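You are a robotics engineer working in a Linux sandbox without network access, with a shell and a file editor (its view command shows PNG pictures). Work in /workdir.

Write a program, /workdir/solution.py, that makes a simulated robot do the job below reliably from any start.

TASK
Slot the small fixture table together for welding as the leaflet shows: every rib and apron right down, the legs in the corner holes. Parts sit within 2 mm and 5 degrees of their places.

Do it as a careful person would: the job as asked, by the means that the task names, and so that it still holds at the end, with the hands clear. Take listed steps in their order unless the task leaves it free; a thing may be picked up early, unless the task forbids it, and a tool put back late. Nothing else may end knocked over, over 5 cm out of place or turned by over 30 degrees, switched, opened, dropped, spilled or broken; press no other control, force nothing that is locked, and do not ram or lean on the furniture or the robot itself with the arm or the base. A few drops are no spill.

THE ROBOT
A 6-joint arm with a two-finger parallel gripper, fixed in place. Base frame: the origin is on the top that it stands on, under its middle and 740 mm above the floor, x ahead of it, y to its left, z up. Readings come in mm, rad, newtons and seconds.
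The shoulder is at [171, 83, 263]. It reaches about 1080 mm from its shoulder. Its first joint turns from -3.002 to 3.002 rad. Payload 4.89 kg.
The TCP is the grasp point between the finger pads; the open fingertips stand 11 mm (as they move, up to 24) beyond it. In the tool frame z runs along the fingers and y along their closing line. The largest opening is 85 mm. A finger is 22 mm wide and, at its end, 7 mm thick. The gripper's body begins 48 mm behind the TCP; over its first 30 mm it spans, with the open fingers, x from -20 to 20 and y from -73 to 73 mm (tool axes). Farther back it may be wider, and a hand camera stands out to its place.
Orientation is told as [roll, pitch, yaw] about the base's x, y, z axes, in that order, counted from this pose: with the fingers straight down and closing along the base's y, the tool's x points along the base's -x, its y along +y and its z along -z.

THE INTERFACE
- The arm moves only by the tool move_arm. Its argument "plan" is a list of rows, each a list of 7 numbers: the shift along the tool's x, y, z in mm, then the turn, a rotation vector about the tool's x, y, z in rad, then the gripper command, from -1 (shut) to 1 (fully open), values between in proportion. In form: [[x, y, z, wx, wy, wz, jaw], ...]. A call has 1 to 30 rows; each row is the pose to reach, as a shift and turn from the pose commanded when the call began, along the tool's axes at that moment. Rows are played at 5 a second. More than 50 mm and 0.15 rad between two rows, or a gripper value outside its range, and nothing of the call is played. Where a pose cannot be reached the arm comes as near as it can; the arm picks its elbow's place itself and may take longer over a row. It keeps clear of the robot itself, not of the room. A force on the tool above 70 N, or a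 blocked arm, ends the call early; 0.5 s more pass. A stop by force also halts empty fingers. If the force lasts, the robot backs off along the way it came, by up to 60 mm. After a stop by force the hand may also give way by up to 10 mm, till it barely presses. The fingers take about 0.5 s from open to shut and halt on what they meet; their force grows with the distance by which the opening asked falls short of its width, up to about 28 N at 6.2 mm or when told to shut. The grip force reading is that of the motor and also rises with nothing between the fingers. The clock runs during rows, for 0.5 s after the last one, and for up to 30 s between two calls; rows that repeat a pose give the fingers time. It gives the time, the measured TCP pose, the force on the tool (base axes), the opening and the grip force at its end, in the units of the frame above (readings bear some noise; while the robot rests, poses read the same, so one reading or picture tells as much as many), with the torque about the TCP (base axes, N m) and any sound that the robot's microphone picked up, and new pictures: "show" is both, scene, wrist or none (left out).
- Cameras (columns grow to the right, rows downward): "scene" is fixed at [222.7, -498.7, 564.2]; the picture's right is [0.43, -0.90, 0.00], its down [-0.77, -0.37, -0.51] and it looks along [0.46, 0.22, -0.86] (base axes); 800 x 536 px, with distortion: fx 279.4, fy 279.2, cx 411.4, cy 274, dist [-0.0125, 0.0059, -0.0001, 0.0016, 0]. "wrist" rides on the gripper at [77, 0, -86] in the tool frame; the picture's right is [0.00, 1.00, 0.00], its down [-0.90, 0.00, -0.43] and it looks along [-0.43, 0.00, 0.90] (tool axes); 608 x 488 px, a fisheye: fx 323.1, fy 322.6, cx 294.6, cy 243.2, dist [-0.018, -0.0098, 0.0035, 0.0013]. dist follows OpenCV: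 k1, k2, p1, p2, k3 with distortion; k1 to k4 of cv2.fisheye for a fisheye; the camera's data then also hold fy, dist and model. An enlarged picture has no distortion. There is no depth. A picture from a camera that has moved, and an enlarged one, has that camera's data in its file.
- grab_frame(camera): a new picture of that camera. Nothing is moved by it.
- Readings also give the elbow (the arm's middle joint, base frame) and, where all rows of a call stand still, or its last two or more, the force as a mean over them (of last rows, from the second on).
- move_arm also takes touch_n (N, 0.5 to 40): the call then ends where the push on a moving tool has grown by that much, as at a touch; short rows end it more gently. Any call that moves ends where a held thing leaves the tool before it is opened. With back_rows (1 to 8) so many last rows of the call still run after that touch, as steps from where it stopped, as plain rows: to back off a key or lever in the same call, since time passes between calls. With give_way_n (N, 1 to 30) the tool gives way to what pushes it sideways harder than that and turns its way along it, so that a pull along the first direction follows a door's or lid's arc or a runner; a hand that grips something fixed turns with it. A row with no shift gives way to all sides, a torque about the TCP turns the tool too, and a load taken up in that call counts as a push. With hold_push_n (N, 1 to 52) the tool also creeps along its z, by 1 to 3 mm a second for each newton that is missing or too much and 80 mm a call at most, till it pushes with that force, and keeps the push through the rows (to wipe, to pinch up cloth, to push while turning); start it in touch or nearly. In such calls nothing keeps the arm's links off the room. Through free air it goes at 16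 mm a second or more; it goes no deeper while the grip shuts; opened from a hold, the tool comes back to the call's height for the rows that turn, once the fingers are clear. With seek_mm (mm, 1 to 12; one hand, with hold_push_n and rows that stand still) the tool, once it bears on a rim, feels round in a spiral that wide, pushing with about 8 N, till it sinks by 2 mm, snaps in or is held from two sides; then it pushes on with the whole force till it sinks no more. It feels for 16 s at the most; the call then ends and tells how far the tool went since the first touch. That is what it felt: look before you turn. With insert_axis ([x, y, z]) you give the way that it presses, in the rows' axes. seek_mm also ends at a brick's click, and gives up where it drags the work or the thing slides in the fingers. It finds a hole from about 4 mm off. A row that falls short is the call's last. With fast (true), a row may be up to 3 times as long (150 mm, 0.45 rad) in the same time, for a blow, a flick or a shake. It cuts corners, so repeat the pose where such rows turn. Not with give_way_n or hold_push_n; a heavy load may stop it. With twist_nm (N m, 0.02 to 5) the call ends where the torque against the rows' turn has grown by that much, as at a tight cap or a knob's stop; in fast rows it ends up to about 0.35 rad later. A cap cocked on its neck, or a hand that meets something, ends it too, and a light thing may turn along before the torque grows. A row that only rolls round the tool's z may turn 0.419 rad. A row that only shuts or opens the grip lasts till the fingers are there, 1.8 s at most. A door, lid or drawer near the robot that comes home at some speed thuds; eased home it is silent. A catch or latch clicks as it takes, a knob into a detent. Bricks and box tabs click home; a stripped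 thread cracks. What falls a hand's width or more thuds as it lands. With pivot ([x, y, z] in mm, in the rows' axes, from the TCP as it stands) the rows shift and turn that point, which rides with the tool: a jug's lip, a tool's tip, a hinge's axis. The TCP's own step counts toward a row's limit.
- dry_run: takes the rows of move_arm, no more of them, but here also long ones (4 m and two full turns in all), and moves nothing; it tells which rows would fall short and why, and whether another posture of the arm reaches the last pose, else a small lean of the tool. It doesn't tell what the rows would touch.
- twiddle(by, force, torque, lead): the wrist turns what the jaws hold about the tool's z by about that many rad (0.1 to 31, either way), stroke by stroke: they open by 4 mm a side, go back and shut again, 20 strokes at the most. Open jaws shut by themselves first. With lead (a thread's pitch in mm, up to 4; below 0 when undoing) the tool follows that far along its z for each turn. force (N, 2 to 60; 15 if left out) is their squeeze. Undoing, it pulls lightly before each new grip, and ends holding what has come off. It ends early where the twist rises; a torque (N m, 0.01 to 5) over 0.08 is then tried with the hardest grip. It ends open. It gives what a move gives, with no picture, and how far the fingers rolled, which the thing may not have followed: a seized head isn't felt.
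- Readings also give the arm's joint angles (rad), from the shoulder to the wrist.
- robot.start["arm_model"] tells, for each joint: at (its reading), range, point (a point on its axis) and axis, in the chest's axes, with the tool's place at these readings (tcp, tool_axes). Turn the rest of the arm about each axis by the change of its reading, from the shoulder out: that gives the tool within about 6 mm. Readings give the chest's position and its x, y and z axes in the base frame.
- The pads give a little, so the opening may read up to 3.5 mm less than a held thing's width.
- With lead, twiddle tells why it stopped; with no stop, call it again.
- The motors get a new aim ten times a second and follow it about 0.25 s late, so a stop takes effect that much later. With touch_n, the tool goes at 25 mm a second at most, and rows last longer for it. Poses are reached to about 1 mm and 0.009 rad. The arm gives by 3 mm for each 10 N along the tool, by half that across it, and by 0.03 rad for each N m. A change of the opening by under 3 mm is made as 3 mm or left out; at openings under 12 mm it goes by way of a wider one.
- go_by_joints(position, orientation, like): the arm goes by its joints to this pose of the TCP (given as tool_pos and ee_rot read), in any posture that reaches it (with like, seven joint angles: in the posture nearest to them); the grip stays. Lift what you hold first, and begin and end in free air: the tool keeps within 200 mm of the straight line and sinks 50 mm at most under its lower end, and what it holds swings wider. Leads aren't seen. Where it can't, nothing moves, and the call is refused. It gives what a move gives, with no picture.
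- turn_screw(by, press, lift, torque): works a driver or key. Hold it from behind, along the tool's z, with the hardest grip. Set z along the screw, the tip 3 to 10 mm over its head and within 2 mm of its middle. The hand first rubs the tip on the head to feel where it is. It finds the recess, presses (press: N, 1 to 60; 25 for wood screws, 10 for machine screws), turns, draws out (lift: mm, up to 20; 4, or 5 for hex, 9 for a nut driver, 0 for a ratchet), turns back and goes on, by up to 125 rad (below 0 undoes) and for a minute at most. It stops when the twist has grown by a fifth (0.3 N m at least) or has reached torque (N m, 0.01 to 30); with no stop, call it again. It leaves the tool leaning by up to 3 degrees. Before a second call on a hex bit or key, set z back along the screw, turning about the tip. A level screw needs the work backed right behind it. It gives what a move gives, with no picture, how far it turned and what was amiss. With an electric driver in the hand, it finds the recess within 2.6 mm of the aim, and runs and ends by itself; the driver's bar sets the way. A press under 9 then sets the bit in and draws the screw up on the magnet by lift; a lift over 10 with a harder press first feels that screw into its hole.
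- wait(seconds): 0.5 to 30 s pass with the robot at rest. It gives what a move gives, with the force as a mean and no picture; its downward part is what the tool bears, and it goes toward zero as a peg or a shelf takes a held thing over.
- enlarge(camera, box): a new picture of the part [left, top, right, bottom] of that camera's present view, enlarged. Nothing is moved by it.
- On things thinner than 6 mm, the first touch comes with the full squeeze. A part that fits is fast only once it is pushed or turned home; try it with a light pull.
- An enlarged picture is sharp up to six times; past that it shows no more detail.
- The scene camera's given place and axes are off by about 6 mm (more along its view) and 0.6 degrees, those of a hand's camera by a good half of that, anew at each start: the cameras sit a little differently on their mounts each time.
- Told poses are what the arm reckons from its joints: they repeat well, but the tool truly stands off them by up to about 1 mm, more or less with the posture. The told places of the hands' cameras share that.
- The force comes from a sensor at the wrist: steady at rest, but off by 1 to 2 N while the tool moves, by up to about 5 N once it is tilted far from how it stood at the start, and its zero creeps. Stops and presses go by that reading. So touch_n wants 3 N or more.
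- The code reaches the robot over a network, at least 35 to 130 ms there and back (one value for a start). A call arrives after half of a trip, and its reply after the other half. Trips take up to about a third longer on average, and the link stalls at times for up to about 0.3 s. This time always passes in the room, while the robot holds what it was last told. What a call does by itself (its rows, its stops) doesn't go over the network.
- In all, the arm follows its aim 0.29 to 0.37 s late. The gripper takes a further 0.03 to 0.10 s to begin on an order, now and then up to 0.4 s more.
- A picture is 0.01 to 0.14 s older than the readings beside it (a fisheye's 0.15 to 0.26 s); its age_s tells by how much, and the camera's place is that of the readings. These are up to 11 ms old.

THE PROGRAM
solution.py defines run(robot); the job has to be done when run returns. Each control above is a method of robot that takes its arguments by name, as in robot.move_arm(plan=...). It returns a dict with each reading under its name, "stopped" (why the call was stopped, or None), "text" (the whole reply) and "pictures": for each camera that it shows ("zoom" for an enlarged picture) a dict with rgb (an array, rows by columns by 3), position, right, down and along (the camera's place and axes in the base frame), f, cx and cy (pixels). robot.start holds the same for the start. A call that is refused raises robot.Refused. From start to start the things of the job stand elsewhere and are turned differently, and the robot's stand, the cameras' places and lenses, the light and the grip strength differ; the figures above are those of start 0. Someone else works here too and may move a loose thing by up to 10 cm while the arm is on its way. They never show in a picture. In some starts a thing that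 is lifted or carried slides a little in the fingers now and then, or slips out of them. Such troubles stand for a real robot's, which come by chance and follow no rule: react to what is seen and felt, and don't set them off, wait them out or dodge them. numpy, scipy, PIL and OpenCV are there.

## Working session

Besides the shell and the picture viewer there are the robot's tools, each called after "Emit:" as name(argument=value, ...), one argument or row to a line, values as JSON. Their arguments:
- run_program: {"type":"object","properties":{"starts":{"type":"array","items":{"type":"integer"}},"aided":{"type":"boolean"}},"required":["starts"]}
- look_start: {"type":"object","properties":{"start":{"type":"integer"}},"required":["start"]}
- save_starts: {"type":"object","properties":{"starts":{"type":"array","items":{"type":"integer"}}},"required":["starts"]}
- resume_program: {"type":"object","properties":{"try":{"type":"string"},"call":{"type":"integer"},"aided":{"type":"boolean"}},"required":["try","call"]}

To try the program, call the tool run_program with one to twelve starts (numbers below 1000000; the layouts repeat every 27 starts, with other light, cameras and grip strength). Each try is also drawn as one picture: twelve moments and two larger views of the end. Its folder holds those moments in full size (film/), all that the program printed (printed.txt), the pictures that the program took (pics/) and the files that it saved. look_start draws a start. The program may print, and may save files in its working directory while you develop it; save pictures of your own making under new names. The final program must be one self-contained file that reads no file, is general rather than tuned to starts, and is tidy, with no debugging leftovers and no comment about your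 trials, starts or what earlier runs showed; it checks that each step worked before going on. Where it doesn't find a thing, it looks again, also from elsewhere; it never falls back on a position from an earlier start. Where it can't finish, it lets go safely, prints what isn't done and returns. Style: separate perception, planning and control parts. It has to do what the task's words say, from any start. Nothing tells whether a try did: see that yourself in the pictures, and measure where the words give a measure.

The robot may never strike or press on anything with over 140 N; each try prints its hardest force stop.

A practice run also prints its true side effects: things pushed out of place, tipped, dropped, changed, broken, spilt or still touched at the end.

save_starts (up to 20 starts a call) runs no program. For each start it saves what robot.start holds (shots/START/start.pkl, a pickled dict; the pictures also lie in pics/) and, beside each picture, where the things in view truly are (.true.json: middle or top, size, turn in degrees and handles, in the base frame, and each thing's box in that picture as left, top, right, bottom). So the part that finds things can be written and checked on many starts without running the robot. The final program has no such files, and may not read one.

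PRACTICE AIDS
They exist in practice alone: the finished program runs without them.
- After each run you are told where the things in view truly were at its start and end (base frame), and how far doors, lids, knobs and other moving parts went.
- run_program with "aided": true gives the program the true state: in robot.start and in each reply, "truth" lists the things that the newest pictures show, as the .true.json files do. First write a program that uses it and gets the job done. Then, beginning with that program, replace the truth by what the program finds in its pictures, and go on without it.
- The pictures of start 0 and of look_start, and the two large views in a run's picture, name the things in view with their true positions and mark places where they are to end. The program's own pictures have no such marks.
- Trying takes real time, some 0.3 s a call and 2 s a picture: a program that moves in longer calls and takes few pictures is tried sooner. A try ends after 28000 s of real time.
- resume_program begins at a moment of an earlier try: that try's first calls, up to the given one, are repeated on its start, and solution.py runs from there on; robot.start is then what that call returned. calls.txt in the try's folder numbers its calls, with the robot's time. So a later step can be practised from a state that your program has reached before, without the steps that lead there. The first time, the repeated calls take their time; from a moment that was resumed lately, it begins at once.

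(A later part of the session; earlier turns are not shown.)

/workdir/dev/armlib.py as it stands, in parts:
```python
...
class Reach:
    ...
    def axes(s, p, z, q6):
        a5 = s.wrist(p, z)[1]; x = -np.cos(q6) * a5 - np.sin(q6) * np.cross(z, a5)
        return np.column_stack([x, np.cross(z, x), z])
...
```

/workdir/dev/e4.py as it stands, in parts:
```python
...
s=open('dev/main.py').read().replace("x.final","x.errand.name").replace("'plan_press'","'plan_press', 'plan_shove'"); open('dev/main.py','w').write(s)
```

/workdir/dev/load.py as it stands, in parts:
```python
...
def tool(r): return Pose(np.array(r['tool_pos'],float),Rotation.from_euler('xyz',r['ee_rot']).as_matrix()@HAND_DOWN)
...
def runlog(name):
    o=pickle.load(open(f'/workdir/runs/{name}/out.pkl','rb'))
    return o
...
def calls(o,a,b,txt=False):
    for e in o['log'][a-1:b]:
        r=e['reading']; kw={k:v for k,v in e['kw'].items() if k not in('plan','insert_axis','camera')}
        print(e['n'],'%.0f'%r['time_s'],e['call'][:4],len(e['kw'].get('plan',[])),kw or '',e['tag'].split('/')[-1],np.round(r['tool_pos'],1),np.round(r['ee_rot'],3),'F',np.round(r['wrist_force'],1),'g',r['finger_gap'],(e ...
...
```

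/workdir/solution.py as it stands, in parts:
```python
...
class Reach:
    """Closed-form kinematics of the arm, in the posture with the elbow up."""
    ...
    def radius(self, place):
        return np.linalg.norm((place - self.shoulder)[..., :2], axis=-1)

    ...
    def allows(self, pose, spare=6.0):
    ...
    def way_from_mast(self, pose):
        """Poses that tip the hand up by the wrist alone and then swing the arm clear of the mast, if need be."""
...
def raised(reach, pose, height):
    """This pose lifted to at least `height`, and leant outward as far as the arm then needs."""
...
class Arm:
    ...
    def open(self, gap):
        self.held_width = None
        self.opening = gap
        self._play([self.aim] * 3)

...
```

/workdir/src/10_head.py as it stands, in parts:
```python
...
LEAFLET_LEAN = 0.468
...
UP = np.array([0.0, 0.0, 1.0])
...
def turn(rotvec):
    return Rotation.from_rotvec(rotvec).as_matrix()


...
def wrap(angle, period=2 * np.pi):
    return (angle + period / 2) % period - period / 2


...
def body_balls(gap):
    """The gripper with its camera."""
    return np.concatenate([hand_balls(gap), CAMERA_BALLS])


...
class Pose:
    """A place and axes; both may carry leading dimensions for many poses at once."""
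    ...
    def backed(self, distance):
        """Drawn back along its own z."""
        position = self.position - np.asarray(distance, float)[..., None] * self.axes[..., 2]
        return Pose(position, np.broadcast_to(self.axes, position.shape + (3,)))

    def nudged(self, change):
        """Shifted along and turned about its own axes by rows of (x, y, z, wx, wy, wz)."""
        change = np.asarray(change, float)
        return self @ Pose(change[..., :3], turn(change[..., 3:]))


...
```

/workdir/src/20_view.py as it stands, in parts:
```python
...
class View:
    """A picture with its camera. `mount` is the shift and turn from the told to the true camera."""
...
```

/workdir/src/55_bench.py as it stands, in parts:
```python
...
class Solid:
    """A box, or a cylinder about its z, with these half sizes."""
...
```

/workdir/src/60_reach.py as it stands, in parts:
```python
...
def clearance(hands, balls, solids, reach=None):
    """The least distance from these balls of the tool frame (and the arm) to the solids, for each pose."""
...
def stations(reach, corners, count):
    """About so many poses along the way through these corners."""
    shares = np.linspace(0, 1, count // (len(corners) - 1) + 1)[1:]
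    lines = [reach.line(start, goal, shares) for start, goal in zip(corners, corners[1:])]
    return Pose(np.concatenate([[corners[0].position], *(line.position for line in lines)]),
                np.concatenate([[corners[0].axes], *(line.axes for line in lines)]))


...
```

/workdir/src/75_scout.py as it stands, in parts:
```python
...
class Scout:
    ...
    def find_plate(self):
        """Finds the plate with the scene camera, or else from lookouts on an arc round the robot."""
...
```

View /workdir/runs/022_start231/film.png

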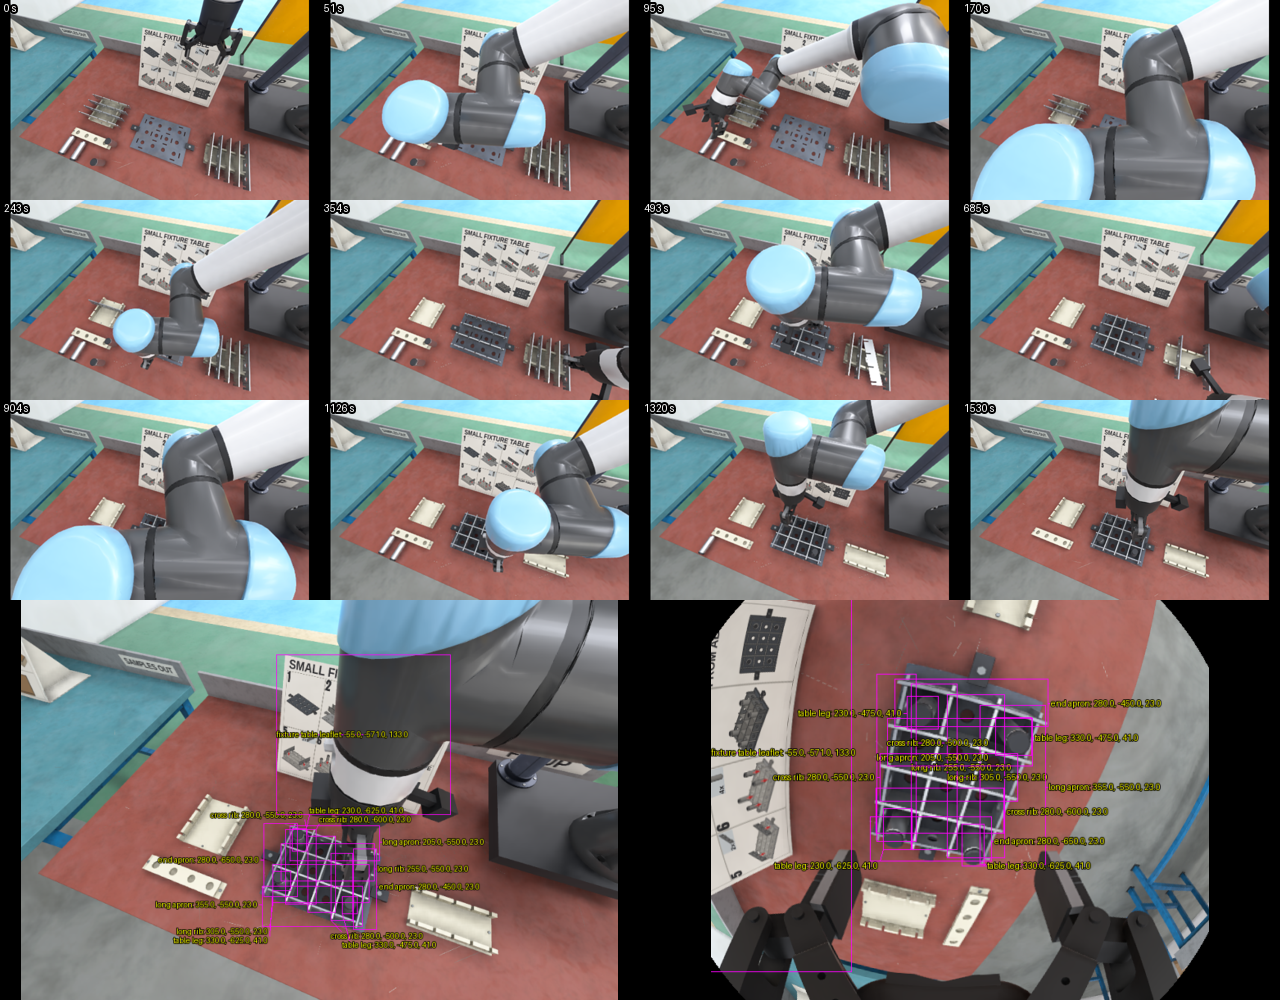

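```bash
cd /workdir && cat > dev/t56.py <<'EOF'
exec(open('dev/load.py').read())
import json
for d in sorted(glob.glob('shots/*'),key=lambda s:int(s.split('/')[-1])):
    st=pickle.load(open(d+'/start.pkl','rb')); R=Reach(st); H=tool(st)
    if st['joint angles'][0]<-1.55 or d.endswith('204'): print(d,st['tool_pos'],st['ee_rot'],st['joint angles'],R.allows(H),round(R.radius(H.position)))
st=pickle.load(open('shots/204/start.pkl','rb')); R=Reach(st); H=tool(st)
way=[H,*R.way_from_mast(H)]; way.append(raised(R,way[-1],370))
for w in way: print(w.position.round(),w.axes[:,2].round(2),R.allows(w))
for nm in sorted(glob.glob('runs/0[12]*')):
    if os.path.exists(nm+'/out.pkl') and nm>'runs/018':
        o=runlog(nm[5:]); 
        if len(o['log'][0]['kw']['plan'])>6: print(nm,len(o['log'][0]['kw']['plan']),o['log'][0]['reading']['tool_pos'],o['log'][0]['reading']['joint angles'])
EOF
python dev/t56.py; cat src/*.py dev/main.py > solution.py
```

```text
shots/1 [104.0, -558.8, 238.9] [0.0, 0.0, 0.0] [-1.733, 0.246, 0.0, 1.841, 2.089, 1.571, -1.735] True 561
shots/4 [23.7, -622.5, 282.1] [0.0, 0.0, -0.002] [-1.847, 0.342, 0.0, 1.593, 1.936, 1.571, -1.845] False 623
shots/12 [89.8, -637.8, 324.6] [0.0, 0.0, 0.0] [-1.735, 0.346, 0.0, 1.473, 1.819, 1.571, -1.735] True 638
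shots/14 [121.6, -455.9, 246.2] [-0.002, 0.0, 0.0] [-1.733, 0.005, 0.0, 2.1, 2.108, 1.571, -1.733] True 460
shots/18 [113.9, -594.8, 263.3] [0.0, 0.0, 0.0] [-1.707, 0.3, 0.0, 1.7, 2.002, 1.571, -1.707] True 597
shots/19 [34.5, -567.8, 295.5] [-0.002, 0.0, 0.0] [-1.854, 0.206, 0.0, 1.735, 1.943, 1.571, -1.854] False 568
shots/20 [-12.7, -490.2, 245.7] [0.0, 0.0, 0.0] [-1.993, 0.093, 0.0, 2.011, 2.101, 1.571, -1.993] False 496
shots/23 [-38.1, -559.1, 337.7] [0.0, 0.0, 0.0] [-1.983, 0.173, 0.0, 1.662, 1.834, 1.571, -1.983] False 568
shots/26 [125.0, -521.7, 327.0] [0.0, 0.0, 0.0] [-1.705, 0.08, 0.0, 1.794, 1.874, 1.571, -1.705] True 526
shots/204 [-289.7, -720.5, 426.1] [0.0, 0.002, 0.002] [-2.19, 0.84, 0.0, 0.417, 1.258, 1.571, -2.192] False 801
[-290. -720.  426.] [-0. -0. -1.] False
[-323. -767.  458.] [-0.15 -0.2  -0.97] False
[-350. -805.  504.] [-0.28 -0.39 -0.88] False
[-370. -833.  559.] [-0.4  -0.55 -0.73] False
[-199. -901.  559.] [-0.28 -0.62 -0.73] False
[ -18. -934.  559.] [-0.15 -0.66 -0.73] True
[ 166. -931.  559.] [-0.02 -0.68 -0.73] True
[ 166. -931.  559.] [-0.02 -0.68 -0.73] True
runs/018_start100 15 [173.8, -692.7, 426.4] [-1.6, 0.204, 0.0, 1.744, 2.7, 1.571, -1.981]
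runs/018_start102 18 [173.8, -706.6, 479.5] [-1.599, 0.197, 0.0, 1.609, 2.56, 1.573, -1.981]
runs/018_start103 15 [175.8, -631.3, 473.3] [-1.6, 0.028, 0.0, 1.819, 2.599, 1.567, -1.955]
runs/018_start106 15 [176.7, -588.4, 414.9] [-1.599, -0.021, 0.0, 2.023, 2.749, 1.574, -1.915]
runs/018_start107 12 [173.1, -721.2, 467.9] [-1.6, 0.237, 0.0, 1.588, 2.576, 1.571, -1.672]
runs/019_start100 15 [173.4, -693.0, 426.6] [-1.602, 0.204, 0.0, 1.74, 2.695, 1.567, -1.977]
runs/019_start103 15 [175.6, -631.3, 473.1] [-1.599, 0.03, 0.0, 1.815, 2.594, 1.576, -1.955]
runs/019_start106 15 [176.8, -588.4, 414.6] [-1.599, -0.021, 0.0, 2.025, 2.751, 1.574, -1.913]
runs/019_start107 12 [172.7, -721.3, 468.0] [-1.6, 0.237, 0.0, 1.588, 2.573, 1.569, -1.67]
runs/019_start108 21 [167.2, -913.9, 475.1] [-1.6, 0.721, 0.0, 0.843, 2.311, 1.573, -1.911]
runs/020_start112 7 [426.9, -204.7, 369.9] [-0.833, -0.208, 0.0, 1.95, 1.74, 1.573, -0.834]
runs/020_start115 15 [172.3, -737.5, 402.5] [-1.599, 0.325, 0.0, 1.653, 2.731, 1.574, -1.857]
runs/020_start116 24 [167.1, -921.3, 370.8] [-1.599, 0.775, 0.0, 1.019, 2.546, 1.574, -2.037]
runs/020_start120 24 [167.3, -921.8, 450.4] [-1.6, 0.747, 0.0, 0.864, 2.358, 1.573, -2.044]
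runs/021_start121 21 [167.1, -918.0, 475.8] [-1.6, 0.733, 0.0, 0.824, 2.306, 1.571, -1.979]
runs/021_start122 12 [176.8, -590.3, 374.8] [-1.599, 0.033, 0.0, 2.086, 2.868, 1.574, -1.752]
runs/021_start123 15 [174.4, -688.8, 444.9] [-1.599, 0.182, 0.0, 1.717, 2.642, 1.571, -1.913]
```

Emit:
run_program(
  starts=[204,231],
  aided=true,
)

```text
start 204: the program ran to its end; ended at 5 s after 5 calls; force stops 0; side effects: none; picture: runs/024_start204/film.png
truly, at the start (base frame, mm): long rib middle [304.0, -860.0, 27.0], turned 90.0 degrees; long apron middle [268.0, -860.0, 27.0], turned 90.0 degrees; long apron middle [232.0, -860.0, 27.0], turned 90.0 degrees; long rib middle [196.0, -860.0, 27.0], turned 90.0 degrees; cross rib middle [280.0, -332.0, 27.0], turned -180.0 degrees; end apron middle [280.0, -296.0, 27.0], turned -180.0 degrees; cross rib middle [280.0, -260.0, 27.0], turned -180.0 degrees; cross rib middle [280.0, -224.0, 27.0], turned -180.0 degrees; end apron middle [280.0, -188.0, 27.0], turned -180.0 degrees; table leg middle [453.0, -941.0, 12.0], turned -90.0 degrees; table leg middle [456.0, -876.0, 12.0], turned -90.0 degrees; table leg middle [464.0, -750.0, 41.0], turned -105.0 degrees; table leg middle [381.0, -742.0, 41.0], turned 125.0 degrees; fixture table leaflet middle [-55.0, -571.0, 133.0], turned 88.0 degrees
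truly, at the end (base frame, mm): long rib middle [304.0, -860.0, 27.0], turned 90.0 degrees; long apron middle [268.0, -860.0, 27.0], turned 90.0 degrees; long apron middle [232.0, -860.0, 27.0], turned 90.0 degrees; long rib middle [196.0, -860.0, 27.0], turned 90.0 degrees; cross rib middle [280.0, -332.0, 27.0], turned -180.0 degrees; end apron middle [280.0, -296.0, 27.0], turned -180.0 degrees; cross rib middle [280.0, -260.0, 27.0], turned -180.0 degrees; cross rib middle [280.0, -224.0, 27.0], turned -180.0 degrees; end apron middle [280.0, -188.0, 27.0], turned -180.0 degrees; table leg middle [453.0, -941.0, 12.0], turned -90.0 degrees; table leg middle [456.0, -876.0, 12.0], turned -90.0 degrees; table leg middle [464.0, -750.0, 41.0], turned -105.0 degrees; table leg middle [381.0, -742.0, 41.0], turned 125.0 degrees; fixture table leaflet middle [-55.0, -571.0, 133.0], turned 88.0 degrees
Setback: the arm fell short of a pose.
Setback: the arm fell short of a pose.
Not done: long rib at (0, -25), long rib at (0, 25), long apron at (0, -75), long apron at (0, 75), cross rib at (0, 0), cross rib at (-50, 0), cross rib at (50, 0), end apron at (-100, 0), end apron at (100, 0), leg at (-75, -50), leg at (-75, 50), leg at (75, -50), leg at (75, 50).

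start 231: the program ran to its end; ended at 1336 s after 517 calls; force stops 0; side effects: none; picture: runs/024_start231/film.png
truly, at the start (base frame, mm): long rib middle [304.0, -860.0, 27.0], turned 90.0 degrees; long apron middle [268.0, -860.0, 27.0], turned 90.0 degrees; long apron middle [232.0, -860.0, 27.0], turned 90.0 degrees; long rib middle [196.0, -860.0, 27.0], turned 90.0 degrees; cross rib middle [280.0, -332.0, 27.0], turned -180.0 degrees; end apron middle [280.0, -296.0, 27.0], turned -180.0 degrees; cross rib middle [280.0, -260.0, 27.0], turned -180.0 degrees; cross rib middle [280.0, -224.0, 27.0], turned -180.0 degrees; end apron middle [280.0, -188.0, 27.0], turned -180.0 degrees; table leg middle [453.0, -941.0, 12.0], turned -90.0 degrees; table leg middle [456.0, -876.0, 12.0], turned -90.0 degrees; table leg middle [464.0, -750.0, 41.0], turned -105.0 degrees; table leg middle [381.0, -742.0, 41.0], turned 125.0 degrees; fixture table leaflet middle [-55.0, -571.0, 133.0], turned 88.0 degrees
truly, at the end (base frame, mm): long rib middle [305.0, -550.0, 23.0], turned 90.0 degrees; long apron middle [355.0, -550.0, 23.0], turned 90.0 degrees; long apron middle [205.0, -550.0, 23.0], turned 90.0 degrees; long rib middle [255.0, -550.0, 23.0], turned 90.0 degrees; cross rib middle [280.0, -500.0, 23.0], turned -180.0 degrees; end apron middle [280.0, -450.0, 23.0], turned -180.0 degrees; cross rib middle [280.0, -600.0, 23.0], turned 0.0 degrees; cross rib middle [280.0, -550.0, 23.0], turned 0.0 degrees; end apron middle [280.0, -650.0, 23.0], turned 0.0 degrees; table leg middle [330.0, -625.0, 41.0], turned -83.0 degrees; table leg middle [230.0, -625.0, 41.0], turned -148.0 degrees; table leg middle [330.0, -475.0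, 41.0], turned -111.0 degrees; table leg middle [230.0, -475.0, 41.0], turned 118.0 degrees; fixture table leaflet middle [-55.0, -571.0, 133.0], turned 88.0 degrees
Setback: the held thing slipped in or out of the fingers.
Setback: a finger met something on the way to a grasp.
Setback: the arm fell short of a pose.
Setback: the fingers did not close on the thing.
The table is slotted together.
```

```bash
cd /workdir && python -c "
exec(open('dev/load.py').read())
o=runlog('024_start204'); calls(o,1,5,700)
"; grep -E "SETBACK|STOP|find_stray|plan_lay|plan_seat.*None|shove" runs/024_start231/trace.txt | cut -c1-160; grep -n "MAST\|mast" src/*.py
```

```text
1 1 move 30  rise [-289.8 -720.4  426.1] [0.    0.    0.002] F [0.1 0.  0.2] g 85.1  [-2.19  0.84  0.    0.42  1.26  1.57 -2.19] time_s: 1.1
tool_pos: [-289.8, -720.4, 426.1]
ee_rot: [0.0, 0.0, 0.002]
wrist_force: [0.1, 0.0, 0.2]
torque: [0.0, 0.01, 0.0]
finger_gap: 85.1
finger_force: 0.0
joint angles: [-2.19, 0.84, 0.0, 0.417, 1.258, 1.571, -2.192]
elbow: [-117.9, -262.1, 547.1]
out of reach, approached as far as the arm can: row 2 (row 2: the arm would meet the robot's body; short by 33.0 mm and 0.122 rad)
joints allow a turn about the tool's z of: [5.236, -0.873]
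chest position: [-0.0, 0.0, 263.1]
chest axes: [[1.0, 0.0, 0.0], [0.0, 1.0, 0.0], [0.0, 0.0, 1.0]]
2 2 move 1 {'touch_n': 15} let_go [-289.8 -720.4  426.1] [0.    0.    0.002] F [-0.3  0.   0.1] g 85.1  [-2.19  0.84  0.    0.42  1.26  1.57 -2.19] time_s: 2.1
tool_pos: [-289.8, -720.4, 426.1]
ee_rot: [0.0, 0.0, 0.002]
wrist_force: [-0.3, 0.0, 0.1]
mean force: [-0.05, -0.01, 0.0]
torque: [0.0, -0.04, 0.0]
finger_gap: 85.1
finger_force: 0.1
joint angles: [-2.19, 0.84, 0.0, 0.417, 1.258, 1.571, -2.192]
elbow: [-117.9, -262.1, 547.1]
joints allow a turn about the tool's z of: [5.236, -0.873]
chest position: [-0.0, 0.0, 263.1]
chest axes: [[1.0, 0.0, 0.0], [0.0, 1.0, 0.0], [0.0, 0.0, 1.0]]
3 3 move 30  rise [-289.8 -720.4  426.1] [0.    0.002 0.002] F [ 0.2  0.  -0.2] g 85.1  [-2.19  0.84  0.    0.42  1.26  1.57 -2.19] time_s: 3.3
tool_pos: [-289.8, -720.4, 426.1]
ee_rot: [0.0, 0.002, 0.002]
wrist_force: [0.2, 0.0, -0.2]
torque: [0.01, 0.04, 0.0]
finger_gap: 85.1
finger_force: 0.0
joint angles: [-2.19, 0.84, 0.0, 0.417, 1.258, 1.571, -2.192]
elbow: [-117.9, -262.1, 547.1]
out of reach, approached as far as the arm can: row 2 (row 2: the arm would meet the robot's body; short by 33.0 mm and 0.122 rad)
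joints allow a turn about the tool's z of: [5.236, -0.873]
chest position: [-0.0, 0.0, 263.1]
chest axes: [[1.0, 0.0, 0.0], [0.0, 1.0, 0.0], [0.0, 0.0, 1.0]]
4 4 move 1 {'touch_n': 15} let_go [-289.8 -720.4  426.1] [0.    0.002 0.002] F [ 0.1 -0.1  0. ] g 85.1  [-2.19  0.84  0.    0.42  1.26  1.57 -2.19] time_s: 4.2
tool_pos: [-289.8, -720.4, 426.1]
ee_rot: [0.0, 0.002, 0.002]
wrist_force: [0.1, -0.1, 0.0]
mean force: [-0.06, -0.05, 0.02]
torque: [0.01, 0.01, 0.0]
finger_gap: 85.1
finger_force: 0.1
joint angles: [-2.19, 0.84, 0.0, 0.417, 1.258, 1.571, -2.192]
elbow: [-117.9, -262.1, 547.1]
joints allow a turn about the tool's z of: [5.236, -0.873]
chest position: [-0.0, 0.0, 263.1]
chest axes: [[1.0, 0.0, 0.0], [0.0, 1.0, 0.0], [0.0, 0.0, 1.0]]
5 5 move 2  finish [-289.8 -720.4  426.1] [0.    0.    0.002] F [ 0.1 -0.1  0.1] g 85.1  [-2.19  0.84  0.    0.42  1.26  1.57 -2.19] time_s: 5.4
tool_pos: [-289.8, -720.4, 426.1]
ee_rot: [0.0, 0.0, 0.002]
wrist_force: [0.1, -0.1, 0.1]
mean force: [-0.06, -0.05, 0.04]
torque: [0.01, 0.02, 0.0]
finger_gap: 85.1
finger_force: 0.0
joint angles: [-2.19, 0.84, 0.0, 0.417, 1.258, 1.571, -2.192]
elbow: [-117.9, -262.1, 547.1]
joints allow a turn about the tool's z of: [5.236, -0.873]
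chest position: [-0.0, 0.0, 263.1]
chest axes: [[1.0, 0.0, 0.0], [0.0, 1.0, 0.0], [0.0, 0.0, 1.0]]
 150   387 STOP advance_part/seat_part/slot_in stopped in row 8: the held thing left the tool; the commanded pose is now the measured one
 150   387 SETBACK the held thing slipped in or out of the fingers [ 279.1 -324.5  109.5]
 162   419 find_stray_part (P[ 280.4 -280.2   63.6], 0.98) [3.1s]
 168   438 find_stray_part (P[ 280.1 -280.1   63.8], 0.94) [3.1s]
 181   469 SETBACK a finger met something on the way to a grasp [ 282.7 -280.5   68.8]
 192   500 find_stray_part (P[ 280.2 -280.3   63.4], 0.99) [2.8s]
 403  1053 SETBACK the arm fell short of a pose [ 428.5 -392.3   53.6]
 453  1170 SETBACK the fingers did not close on the thing [ 462.3 -427.    23.8]
src/60_reach.py:8:MAST_BEARING = -1.8  # turned farther than this, the arm meets the robot's mast
src/60_reach.py:54:                & (np.arctan2(-side[..., 0], side[..., 1]) > MAST_BEARING)
src/60_reach.py:71:    def way_from_mast(self, pose):
src/60_reach.py:72:        """Poses that tip the hand up by the wrist alone and then swing the arm clear of the mast, if need be."""
src/60_reach.py:74:        swing = MAST_BEARING + 0.2 - np.arctan2(-side[0], side[1])
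src/75_scout.py:56:        way = [self.arm.aim, *self.reach.way_from_mast(self.arm.aim)]
src/75_scout.py:65:        bearings = iter(np.arange(MAST_BEARING + 0.5, 1.5, 0.4))
```

View /workdir/runs/024_start204/film.png

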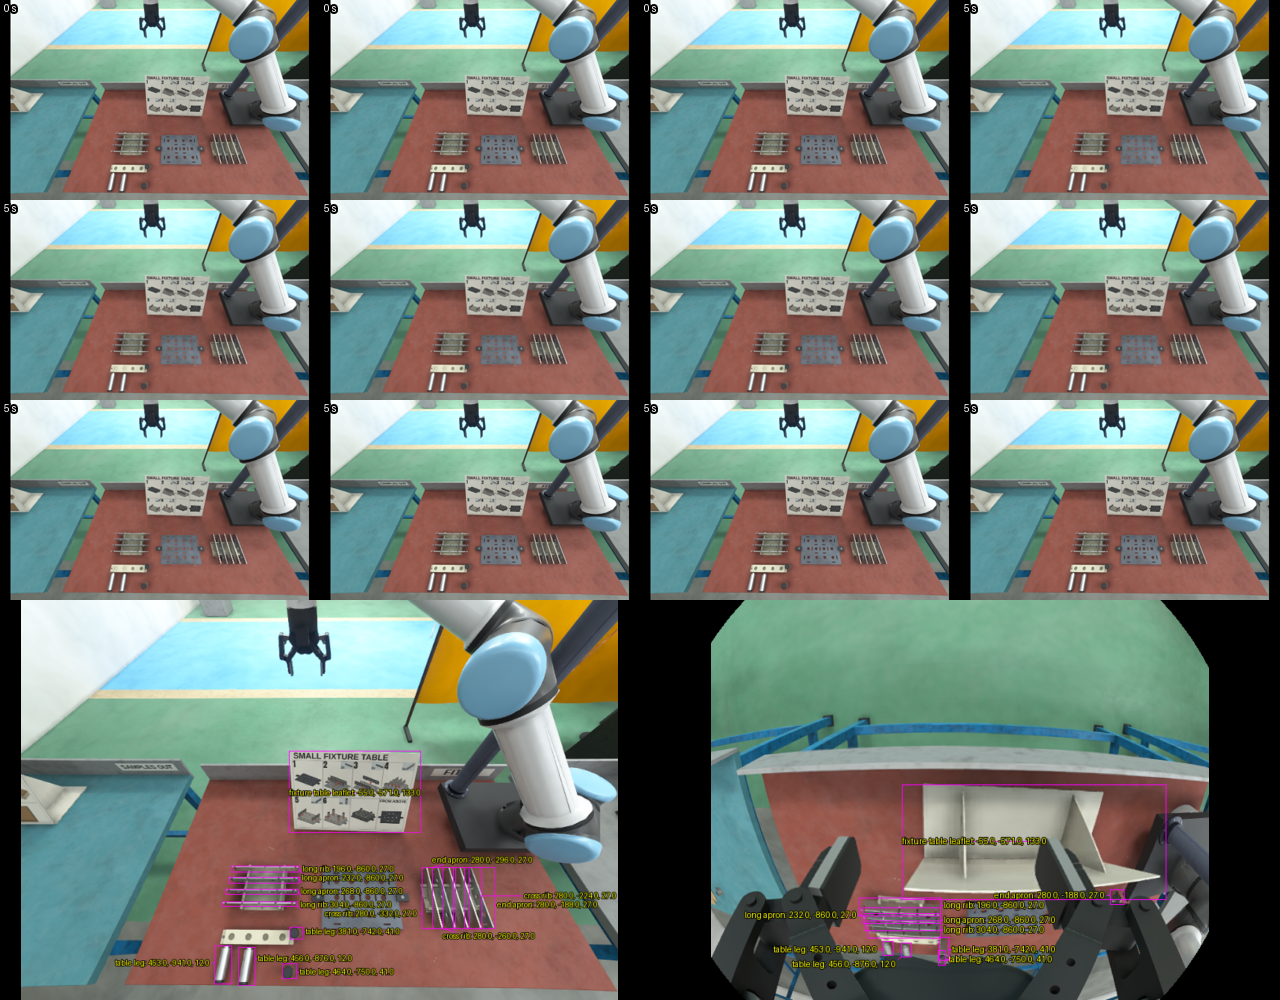

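Emit:
save_starts(
  starts=[1000,1001,1002,1003,1004,1005,1006,1007,1008,1009,1010,1011,1012,1013,1014,1015,1016,1017,1018,1019],
)

```text
shots/1000: start.pkl, pics/000_scene.true.json, pics/000_wrist.true.json
shots/1001: start.pkl, pics/000_scene.true.json, pics/000_wrist.true.json
shots/1002: start.pkl, pics/000_scene.true.json, pics/000_wrist.true.json
shots/1003: start.pkl, pics/000_scene.true.json, pics/000_wrist.true.json
shots/1004: start.pkl, pics/000_scene.true.json, pics/000_wrist.true.json
shots/1005: start.pkl, pics/000_scene.true.json, pics/000_wrist.true.json
shots/1006: start.pkl, pics/000_scene.true.json, pics/000_wrist.true.json
shots/1007: start.pkl, pics/000_scene.true.json, pics/000_wrist.true.json
shots/1008: start.pkl, pics/000_scene.true.json, pics/000_wrist.true.json
shots/1009: start.pkl, pics/000_scene.true.json, pics/000_wrist.true.json
shots/1010: start.pkl, pics/000_scene.true.json, pics/000_wrist.true.json
shots/1011: start.pkl, pics/000_scene.true.json, pics/000_wrist.true.json
shots/1012: start.pkl, pics/000_scene.true.json, pics/000_wrist.true.json
shots/1013: start.pkl, pics/000_scene.true.json, pics/000_wrist.true.json
shots/1014: start.pkl, pics/000_scene.true.json, pics/000_wrist.true.json
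shots/1015: start.pkl, pics/000_scene.true.json, pics/000_wrist.true.json
shots/1016: start.pkl, pics/000_scene.true.json, pics/000_wrist.true.json
shots/1017: start.pkl, pics/000_scene.true.json, pics/000_wrist.true.json
shots/1018: start.pkl, pics/000_scene.true.json, pics/000_wrist.true.json
shots/1019: start.pkl, pics/000_scene.true.json, pics/000_wrist.true.json
```

Emit:
save_starts(
  starts=[1020,1021,1022,1023,1024,1025,1026,1027,1028,1029,1030,1031,1032,1033,1034,1035,1036,1037,1038,1039],
)

```text
shots/1020: start.pkl, pics/000_scene.true.json, pics/000_wrist.true.json
shots/1021: start.pkl, pics/000_scene.true.json, pics/000_wrist.true.json
shots/1022: start.pkl, pics/000_scene.true.json, pics/000_wrist.true.json
shots/1023: start.pkl, pics/000_scene.true.json, pics/000_wrist.true.json
shots/1024: start.pkl, pics/000_scene.true.json, pics/000_wrist.true.json
shots/1025: start.pkl, pics/000_scene.true.json, pics/000_wrist.true.json
shots/1026: start.pkl, pics/000_scene.true.json, pics/000_wrist.true.json
shots/1027: start.pkl, pics/000_scene.true.json, pics/000_wrist.true.json
shots/1028: start.pkl, pics/000_scene.true.json, pics/000_wrist.true.json
shots/1029: start.pkl, pics/000_scene.true.json, pics/000_wrist.true.json
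shots/1030: start.pkl, pics/000_scene.true.json, pics/000_wrist.true.json
shots/1031: start.pkl, pics/000_scene.true.json, pics/000_wrist.true.json
shots/1032: start.pkl, pics/000_scene.true.json, pics/000_wrist.true.json
shots/1033: start.pkl, pics/000_scene.true.json, pics/000_wrist.true.json
shots/1034: start.pkl, pics/000_scene.true.json, pics/000_wrist.true.json
shots/1035: start.pkl, pics/000_scene.true.json, pics/000_wrist.true.json
shots/1036: start.pkl, pics/000_scene.true.json, pics/000_wrist.true.json
shots/1037: start.pkl, pics/000_scene.true.json, pics/000_wrist.true.json
shots/1038: start.pkl, pics/000_scene.true.json, pics/000_wrist.true.json
shots/1039: start.pkl, pics/000_scene.true.json, pics/000_wrist.true.json
```

Emit:
save_starts(
  starts=[1040,1041,1042,1043,1044,1045,1046,1047,1048,1049,1050,1051,1052,1053,1054,1055,1056,1057,1058,1059],
)

```text
shots/1040: start.pkl, pics/000_scene.true.json, pics/000_wrist.true.json
shots/1041: start.pkl, pics/000_scene.true.json, pics/000_wrist.true.json
shots/1042: start.pkl, pics/000_scene.true.json, pics/000_wrist.true.json
shots/1043: start.pkl, pics/000_scene.true.json, pics/000_wrist.true.json
shots/1044: start.pkl, pics/000_scene.true.json, pics/000_wrist.true.json
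shots/1045: start.pkl, pics/000_scene.true.json, pics/000_wrist.true.json
shots/1046: start.pkl, pics/000_scene.true.json, pics/000_wrist.true.json
shots/1047: start.pkl, pics/000_scene.true.json, pics/000_wrist.true.json
shots/1048: start.pkl, pics/000_scene.true.json, pics/000_wrist.true.json
shots/1049: start.pkl, pics/000_scene.true.json, pics/000_wrist.true.json
shots/1050: start.pkl, pics/000_scene.true.json, pics/000_wrist.true.json
shots/1051: start.pkl, pics/000_scene.true.json, pics/000_wrist.true.json
shots/1052: start.pkl, pics/000_scene.true.json, pics/000_wrist.true.json
shots/1053: start.pkl, pics/000_scene.true.json, pics/000_wrist.true.json
shots/1054: start.pkl, pics/000_scene.true.json, pics/000_wrist.true.json
shots/1055: start.pkl, pics/000_scene.true.json, pics/000_wrist.true.json
shots/1056: start.pkl, pics/000_scene.true.json, pics/000_wrist.true.json
shots/1057: start.pkl, pics/000_scene.true.json, pics/000_wrist.true.json
shots/1058: start.pkl, pics/000_scene.true.json, pics/000_wrist.true.json
shots/1059: start.pkl, pics/000_scene.true.json, pics/000_wrist.true.json
```

Emit:
save_starts(
  starts=[1060,1061,1062,1063,1064,1065,1066,1067,1068,1069,1070,1071,1072,1073,1074,1075,1076,1077,1078,1079],
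)

```text
shots/1060: start.pkl, pics/000_scene.true.json, pics/000_wrist.true.json
shots/1061: start.pkl, pics/000_scene.true.json, pics/000_wrist.true.json
shots/1062: start.pkl, pics/000_scene.true.json, pics/000_wrist.true.json
shots/1063: start.pkl, pics/000_scene.true.json, pics/000_wrist.true.json
shots/1064: start.pkl, pics/000_scene.true.json, pics/000_wrist.true.json
shots/1065: start.pkl, pics/000_scene.true.json, pics/000_wrist.true.json
shots/1066: start.pkl, pics/000_scene.true.json, pics/000_wrist.true.json
shots/1067: start.pkl, pics/000_scene.true.json, pics/000_wrist.true.json
shots/1068: start.pkl, pics/000_scene.true.json, pics/000_wrist.true.json
shots/1069: start.pkl, pics/000_scene.true.json, pics/000_wrist.true.json
shots/1070: start.pkl, pics/000_scene.true.json, pics/000_wrist.true.json
shots/1071: start.pkl, pics/000_scene.true.json, pics/000_wrist.true.json
shots/1072: start.pkl, pics/000_scene.true.json, pics/000_wrist.true.json
shots/1073: start.pkl, pics/000_scene.true.json, pics/000_wrist.true.json
shots/1074: start.pkl, pics/000_scene.true.json, pics/000_wrist.true.json
shots/1075: start.pkl, pics/000_scene.true.json, pics/000_wrist.true.json
shots/1076: start.pkl, pics/000_scene.true.json, pics/000_wrist.true.json
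shots/1077: start.pkl, pics/000_scene.true.json, pics/000_wrist.true.json
shots/1078: start.pkl, pics/000_scene.true.json, pics/000_wrist.true.json
shots/1079: start.pkl, pics/000_scene.true.json, pics/000_wrist.true.json
```

Emit:
save_starts(
  starts=[1080,1081,1082,1083,1084,1085,1086,1087,1088,1089,1090,1091,1092,1093,1094,1095,1096,1097,1098,1099],
)

```text
shots/1080: start.pkl, pics/000_scene.true.json, pics/000_wrist.true.json
shots/1081: start.pkl, pics/000_scene.true.json, pics/000_wrist.true.json
shots/1082: start.pkl, pics/000_scene.true.json, pics/000_wrist.true.json
shots/1083: start.pkl, pics/000_scene.true.json, pics/000_wrist.true.json
shots/1084: start.pkl, pics/000_scene.true.json, pics/000_wrist.true.json
shots/1085: start.pkl, pics/000_scene.true.json, pics/000_wrist.true.json
shots/1086: start.pkl, pics/000_scene.true.json, pics/000_wrist.true.json
shots/1087: start.pkl, pics/000_scene.true.json, pics/000_wrist.true.json
shots/1088: start.pkl, pics/000_scene.true.json, pics/000_wrist.true.json
shots/1089: start.pkl, pics/000_scene.true.json, pics/000_wrist.true.json
shots/1090: start.pkl, pics/000_scene.true.json, pics/000_wrist.true.json
shots/1091: start.pkl, pics/000_scene.true.json, pics/000_wrist.true.json
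shots/1092: start.pkl, pics/000_scene.true.json, pics/000_wrist.true.json
shots/1093: start.pkl, pics/000_scene.true.json, pics/000_wrist.true.json
shots/1094: start.pkl, pics/000_scene.true.json, pics/000_wrist.true.json
shots/1095: start.pkl, pics/000_scene.true.json, pics/000_wrist.true.json
shots/1096: start.pkl, pics/000_scene.true.json, pics/000_wrist.true.json
shots/1097: start.pkl, pics/000_scene.true.json, pics/000_wrist.true.json
shots/1098: start.pkl, pics/000_scene.true.json, pics/000_wrist.true.json
shots/1099: start.pkl, pics/000_scene.true.json, pics/000_wrist.true.json
```

```bash
cd /workdir && cat > dev/t57.py <<'EOF'
exec(open('dev/load.py').read())
import json
def things(d):
    T=[]
    for f in glob.glob(d+'/pics/*.true.json'):
        x=json.load(open(f)); T+=x if isinstance(x,list) else x.get('things',x)
    return T
DS=sorted(glob.glob('shots/*'),key=lambda s:int(s.split('/')[-1]))
LEAF={}
for d in DS:
    for t in things(d):
        if 'leaflet' in t['name']:
            foot=Pose(np.array([*t['centre'][:2],0.]),turn(UP*np.radians(t['yaw']))).nudged([0,-96.5,0,0,0,0])
            LEAF[int(d.split('/')[-1])%27]=Solid((foot@Pose(np.zeros(3),turn([-LEAFLET_LEAN,0,0]))).backed(-148.5),(218,8,156.5))
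if __name__=='__main__':
  print(len(LEAF)); A=[]
  for d in DS:
    n=int(d.split('/')[-1]); st=pickle.load(open(d+'/start.pkl','rb')); R=Reach(st); H=tool(st); q=st['joint angles']; A.append([*st['tool_pos'],*st['ee_rot'],*q,st['finger_gap']])
    way=[H,*R.way_from_mast(H)]; way.append(raised(R,way[-1],370)); W=stations(R,way,60)
    c=clearance(W,body_balls(85),[LEAF[n%27]],R) if n%27 in LEAF else np.array([99])
    if q[0]<-1.95 or c.min()<40 or not R.allows(way[-1],1): print(n,st['tool_pos'],q[:2],q[3],'c0 %.0f min %.0f'%(c[0],c.min()),R.allows(way[-1],1))
  A=np.array(A); print(A.min(0)); print(A.max(0))
EOF
python dev/t57.py
```

```text
27
4 [23.7, -622.5, 282.1] [-1.847, 0.342] 1.593 c0 7 min 7 True
20 [-12.7, -490.2, 245.7] [-1.993, 0.093] 2.011 c0 42 min 42 True
23 [-38.1, -559.1, 337.7] [-1.983, 0.173] 1.662 c0 50 min 50 True
204 [-289.7, -720.5, 426.1] [-2.19, 0.84] 0.417 c0 50 min 50 True
1008 [-16.2, -560.3, 261.4] [-1.946, 0.232] 1.798 c0 -8 min -8 True
1012 [-183.6, -753.5, 313.4] [-2.054, 0.749] 0.869 c0 50 min 50 True
1015 [17.8, -636.3, 277.5] [-1.848, 0.377] 1.553 c0 14 min 14 True
1020 [-131.9, -764.6, 283.0] [-1.988, 0.745] 0.953 c0 50 min 50 True
1023 [-110.9, -767.7, 301.3] [-1.962, 0.733] 0.927 c0 50 min 50 True
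1030 [-226.9, -742.3, 216.6] [-2.108, 0.799] 1.03 c0 50 min 50 True
1034 [20.2, -576.7, 258.2] [-1.874, 0.264] 1.765 c0 0 min -4 True
1042 [-113.9, -767.4, 244.7] [-1.965, 0.759] 1.028 c0 50 min 50 True
1045 [-187.3, -752.9, 287.8] [-2.058, 0.756] 0.925 c0 39 min 39 True
1047 [54.9, -449.1, 300.3] [-1.885, -0.084] 2.032 c0 18 min 18 True
1068 [-274.1, -725.7, 426.0] [-2.171, 0.831] 0.433 c0 50 min 50 True
1070 [-153.3, -760.8, 266.3] [-2.014, 0.756] 0.977 c0 50 min 50 True
1071 [56.9, -540.0, 240.1] [-1.827, 0.201] 1.899 c0 39 min 39 True
1075 [-28.5, -559.7, 277.3] [-1.967, 0.218] 1.768 c0 8 min 4 True
1080 [-157.5, -759.7, 318.4] [-2.021, 0.742] 0.869 c0 50 min 50 True
1085 [-130.9, -764.9, 259.1] [-1.986, 0.756] 0.998 c0 50 min 50 True
1099 [-103.9, -768.5, 248.6] [-1.953, 0.756] 1.026 c0 -10 min -10 True
[-289.7   -771.8    216.6     -0.004   -0.004   -0.004   -2.19    -0.232    0.       0.417    1.258    1.567   -2.192   85.   ]
[ 591.5   -161.3    426.1      0.002    0.004    0.004   -0.576    0.84     0.       2.211    2.119    1.573   -0.578   85.3  ]
```

```bash
cd /workdir && cat > dev/t58.py <<'EOF'
__name__='x'; exec(open('dev/t57.py').read())
bad=0; E=[]
for d in DS[31:]:
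    n=int(d.split('/')[-1]); st=pickle.load(open(d+'/start.pkl','rb')); R=Reach(st)
    p=find_plate(View(st['pictures']['scene']),R.shoulder*[1,1,0],900)
    T=[t for t in things(d) if t['name'] in('long rib','long apron')]
    if not p: print(n,'none'); continue
    C=np.array([(330,-400),(330,-450),(330,-500),(280,-500),(280,-550)]); e=np.linalg.norm(C-p.centre[:2],axis=1).min(); E.append(e)
    if e>25 or abs(wrap(p.yaw-np.pi/2,np.pi))>0.06: print(n,p.centre.round(),round(p.yaw,2))
print(np.percentile(E,[50,90,100]))
EOF
time python dev/t58.py
```

```text
1006 none
1011 [ 333. -526.    6.] 1.57
1015 [ 362. -400.    6.] 1.57
1019 [ 339. -355.    6.] 1.57
1055 none
1061 [ 342. -476.    6.] 1.59
[ 7.7347 18.1699 45.5798]
real	0m51.014s
user	0m43.717s
sys	0m9.577s
```

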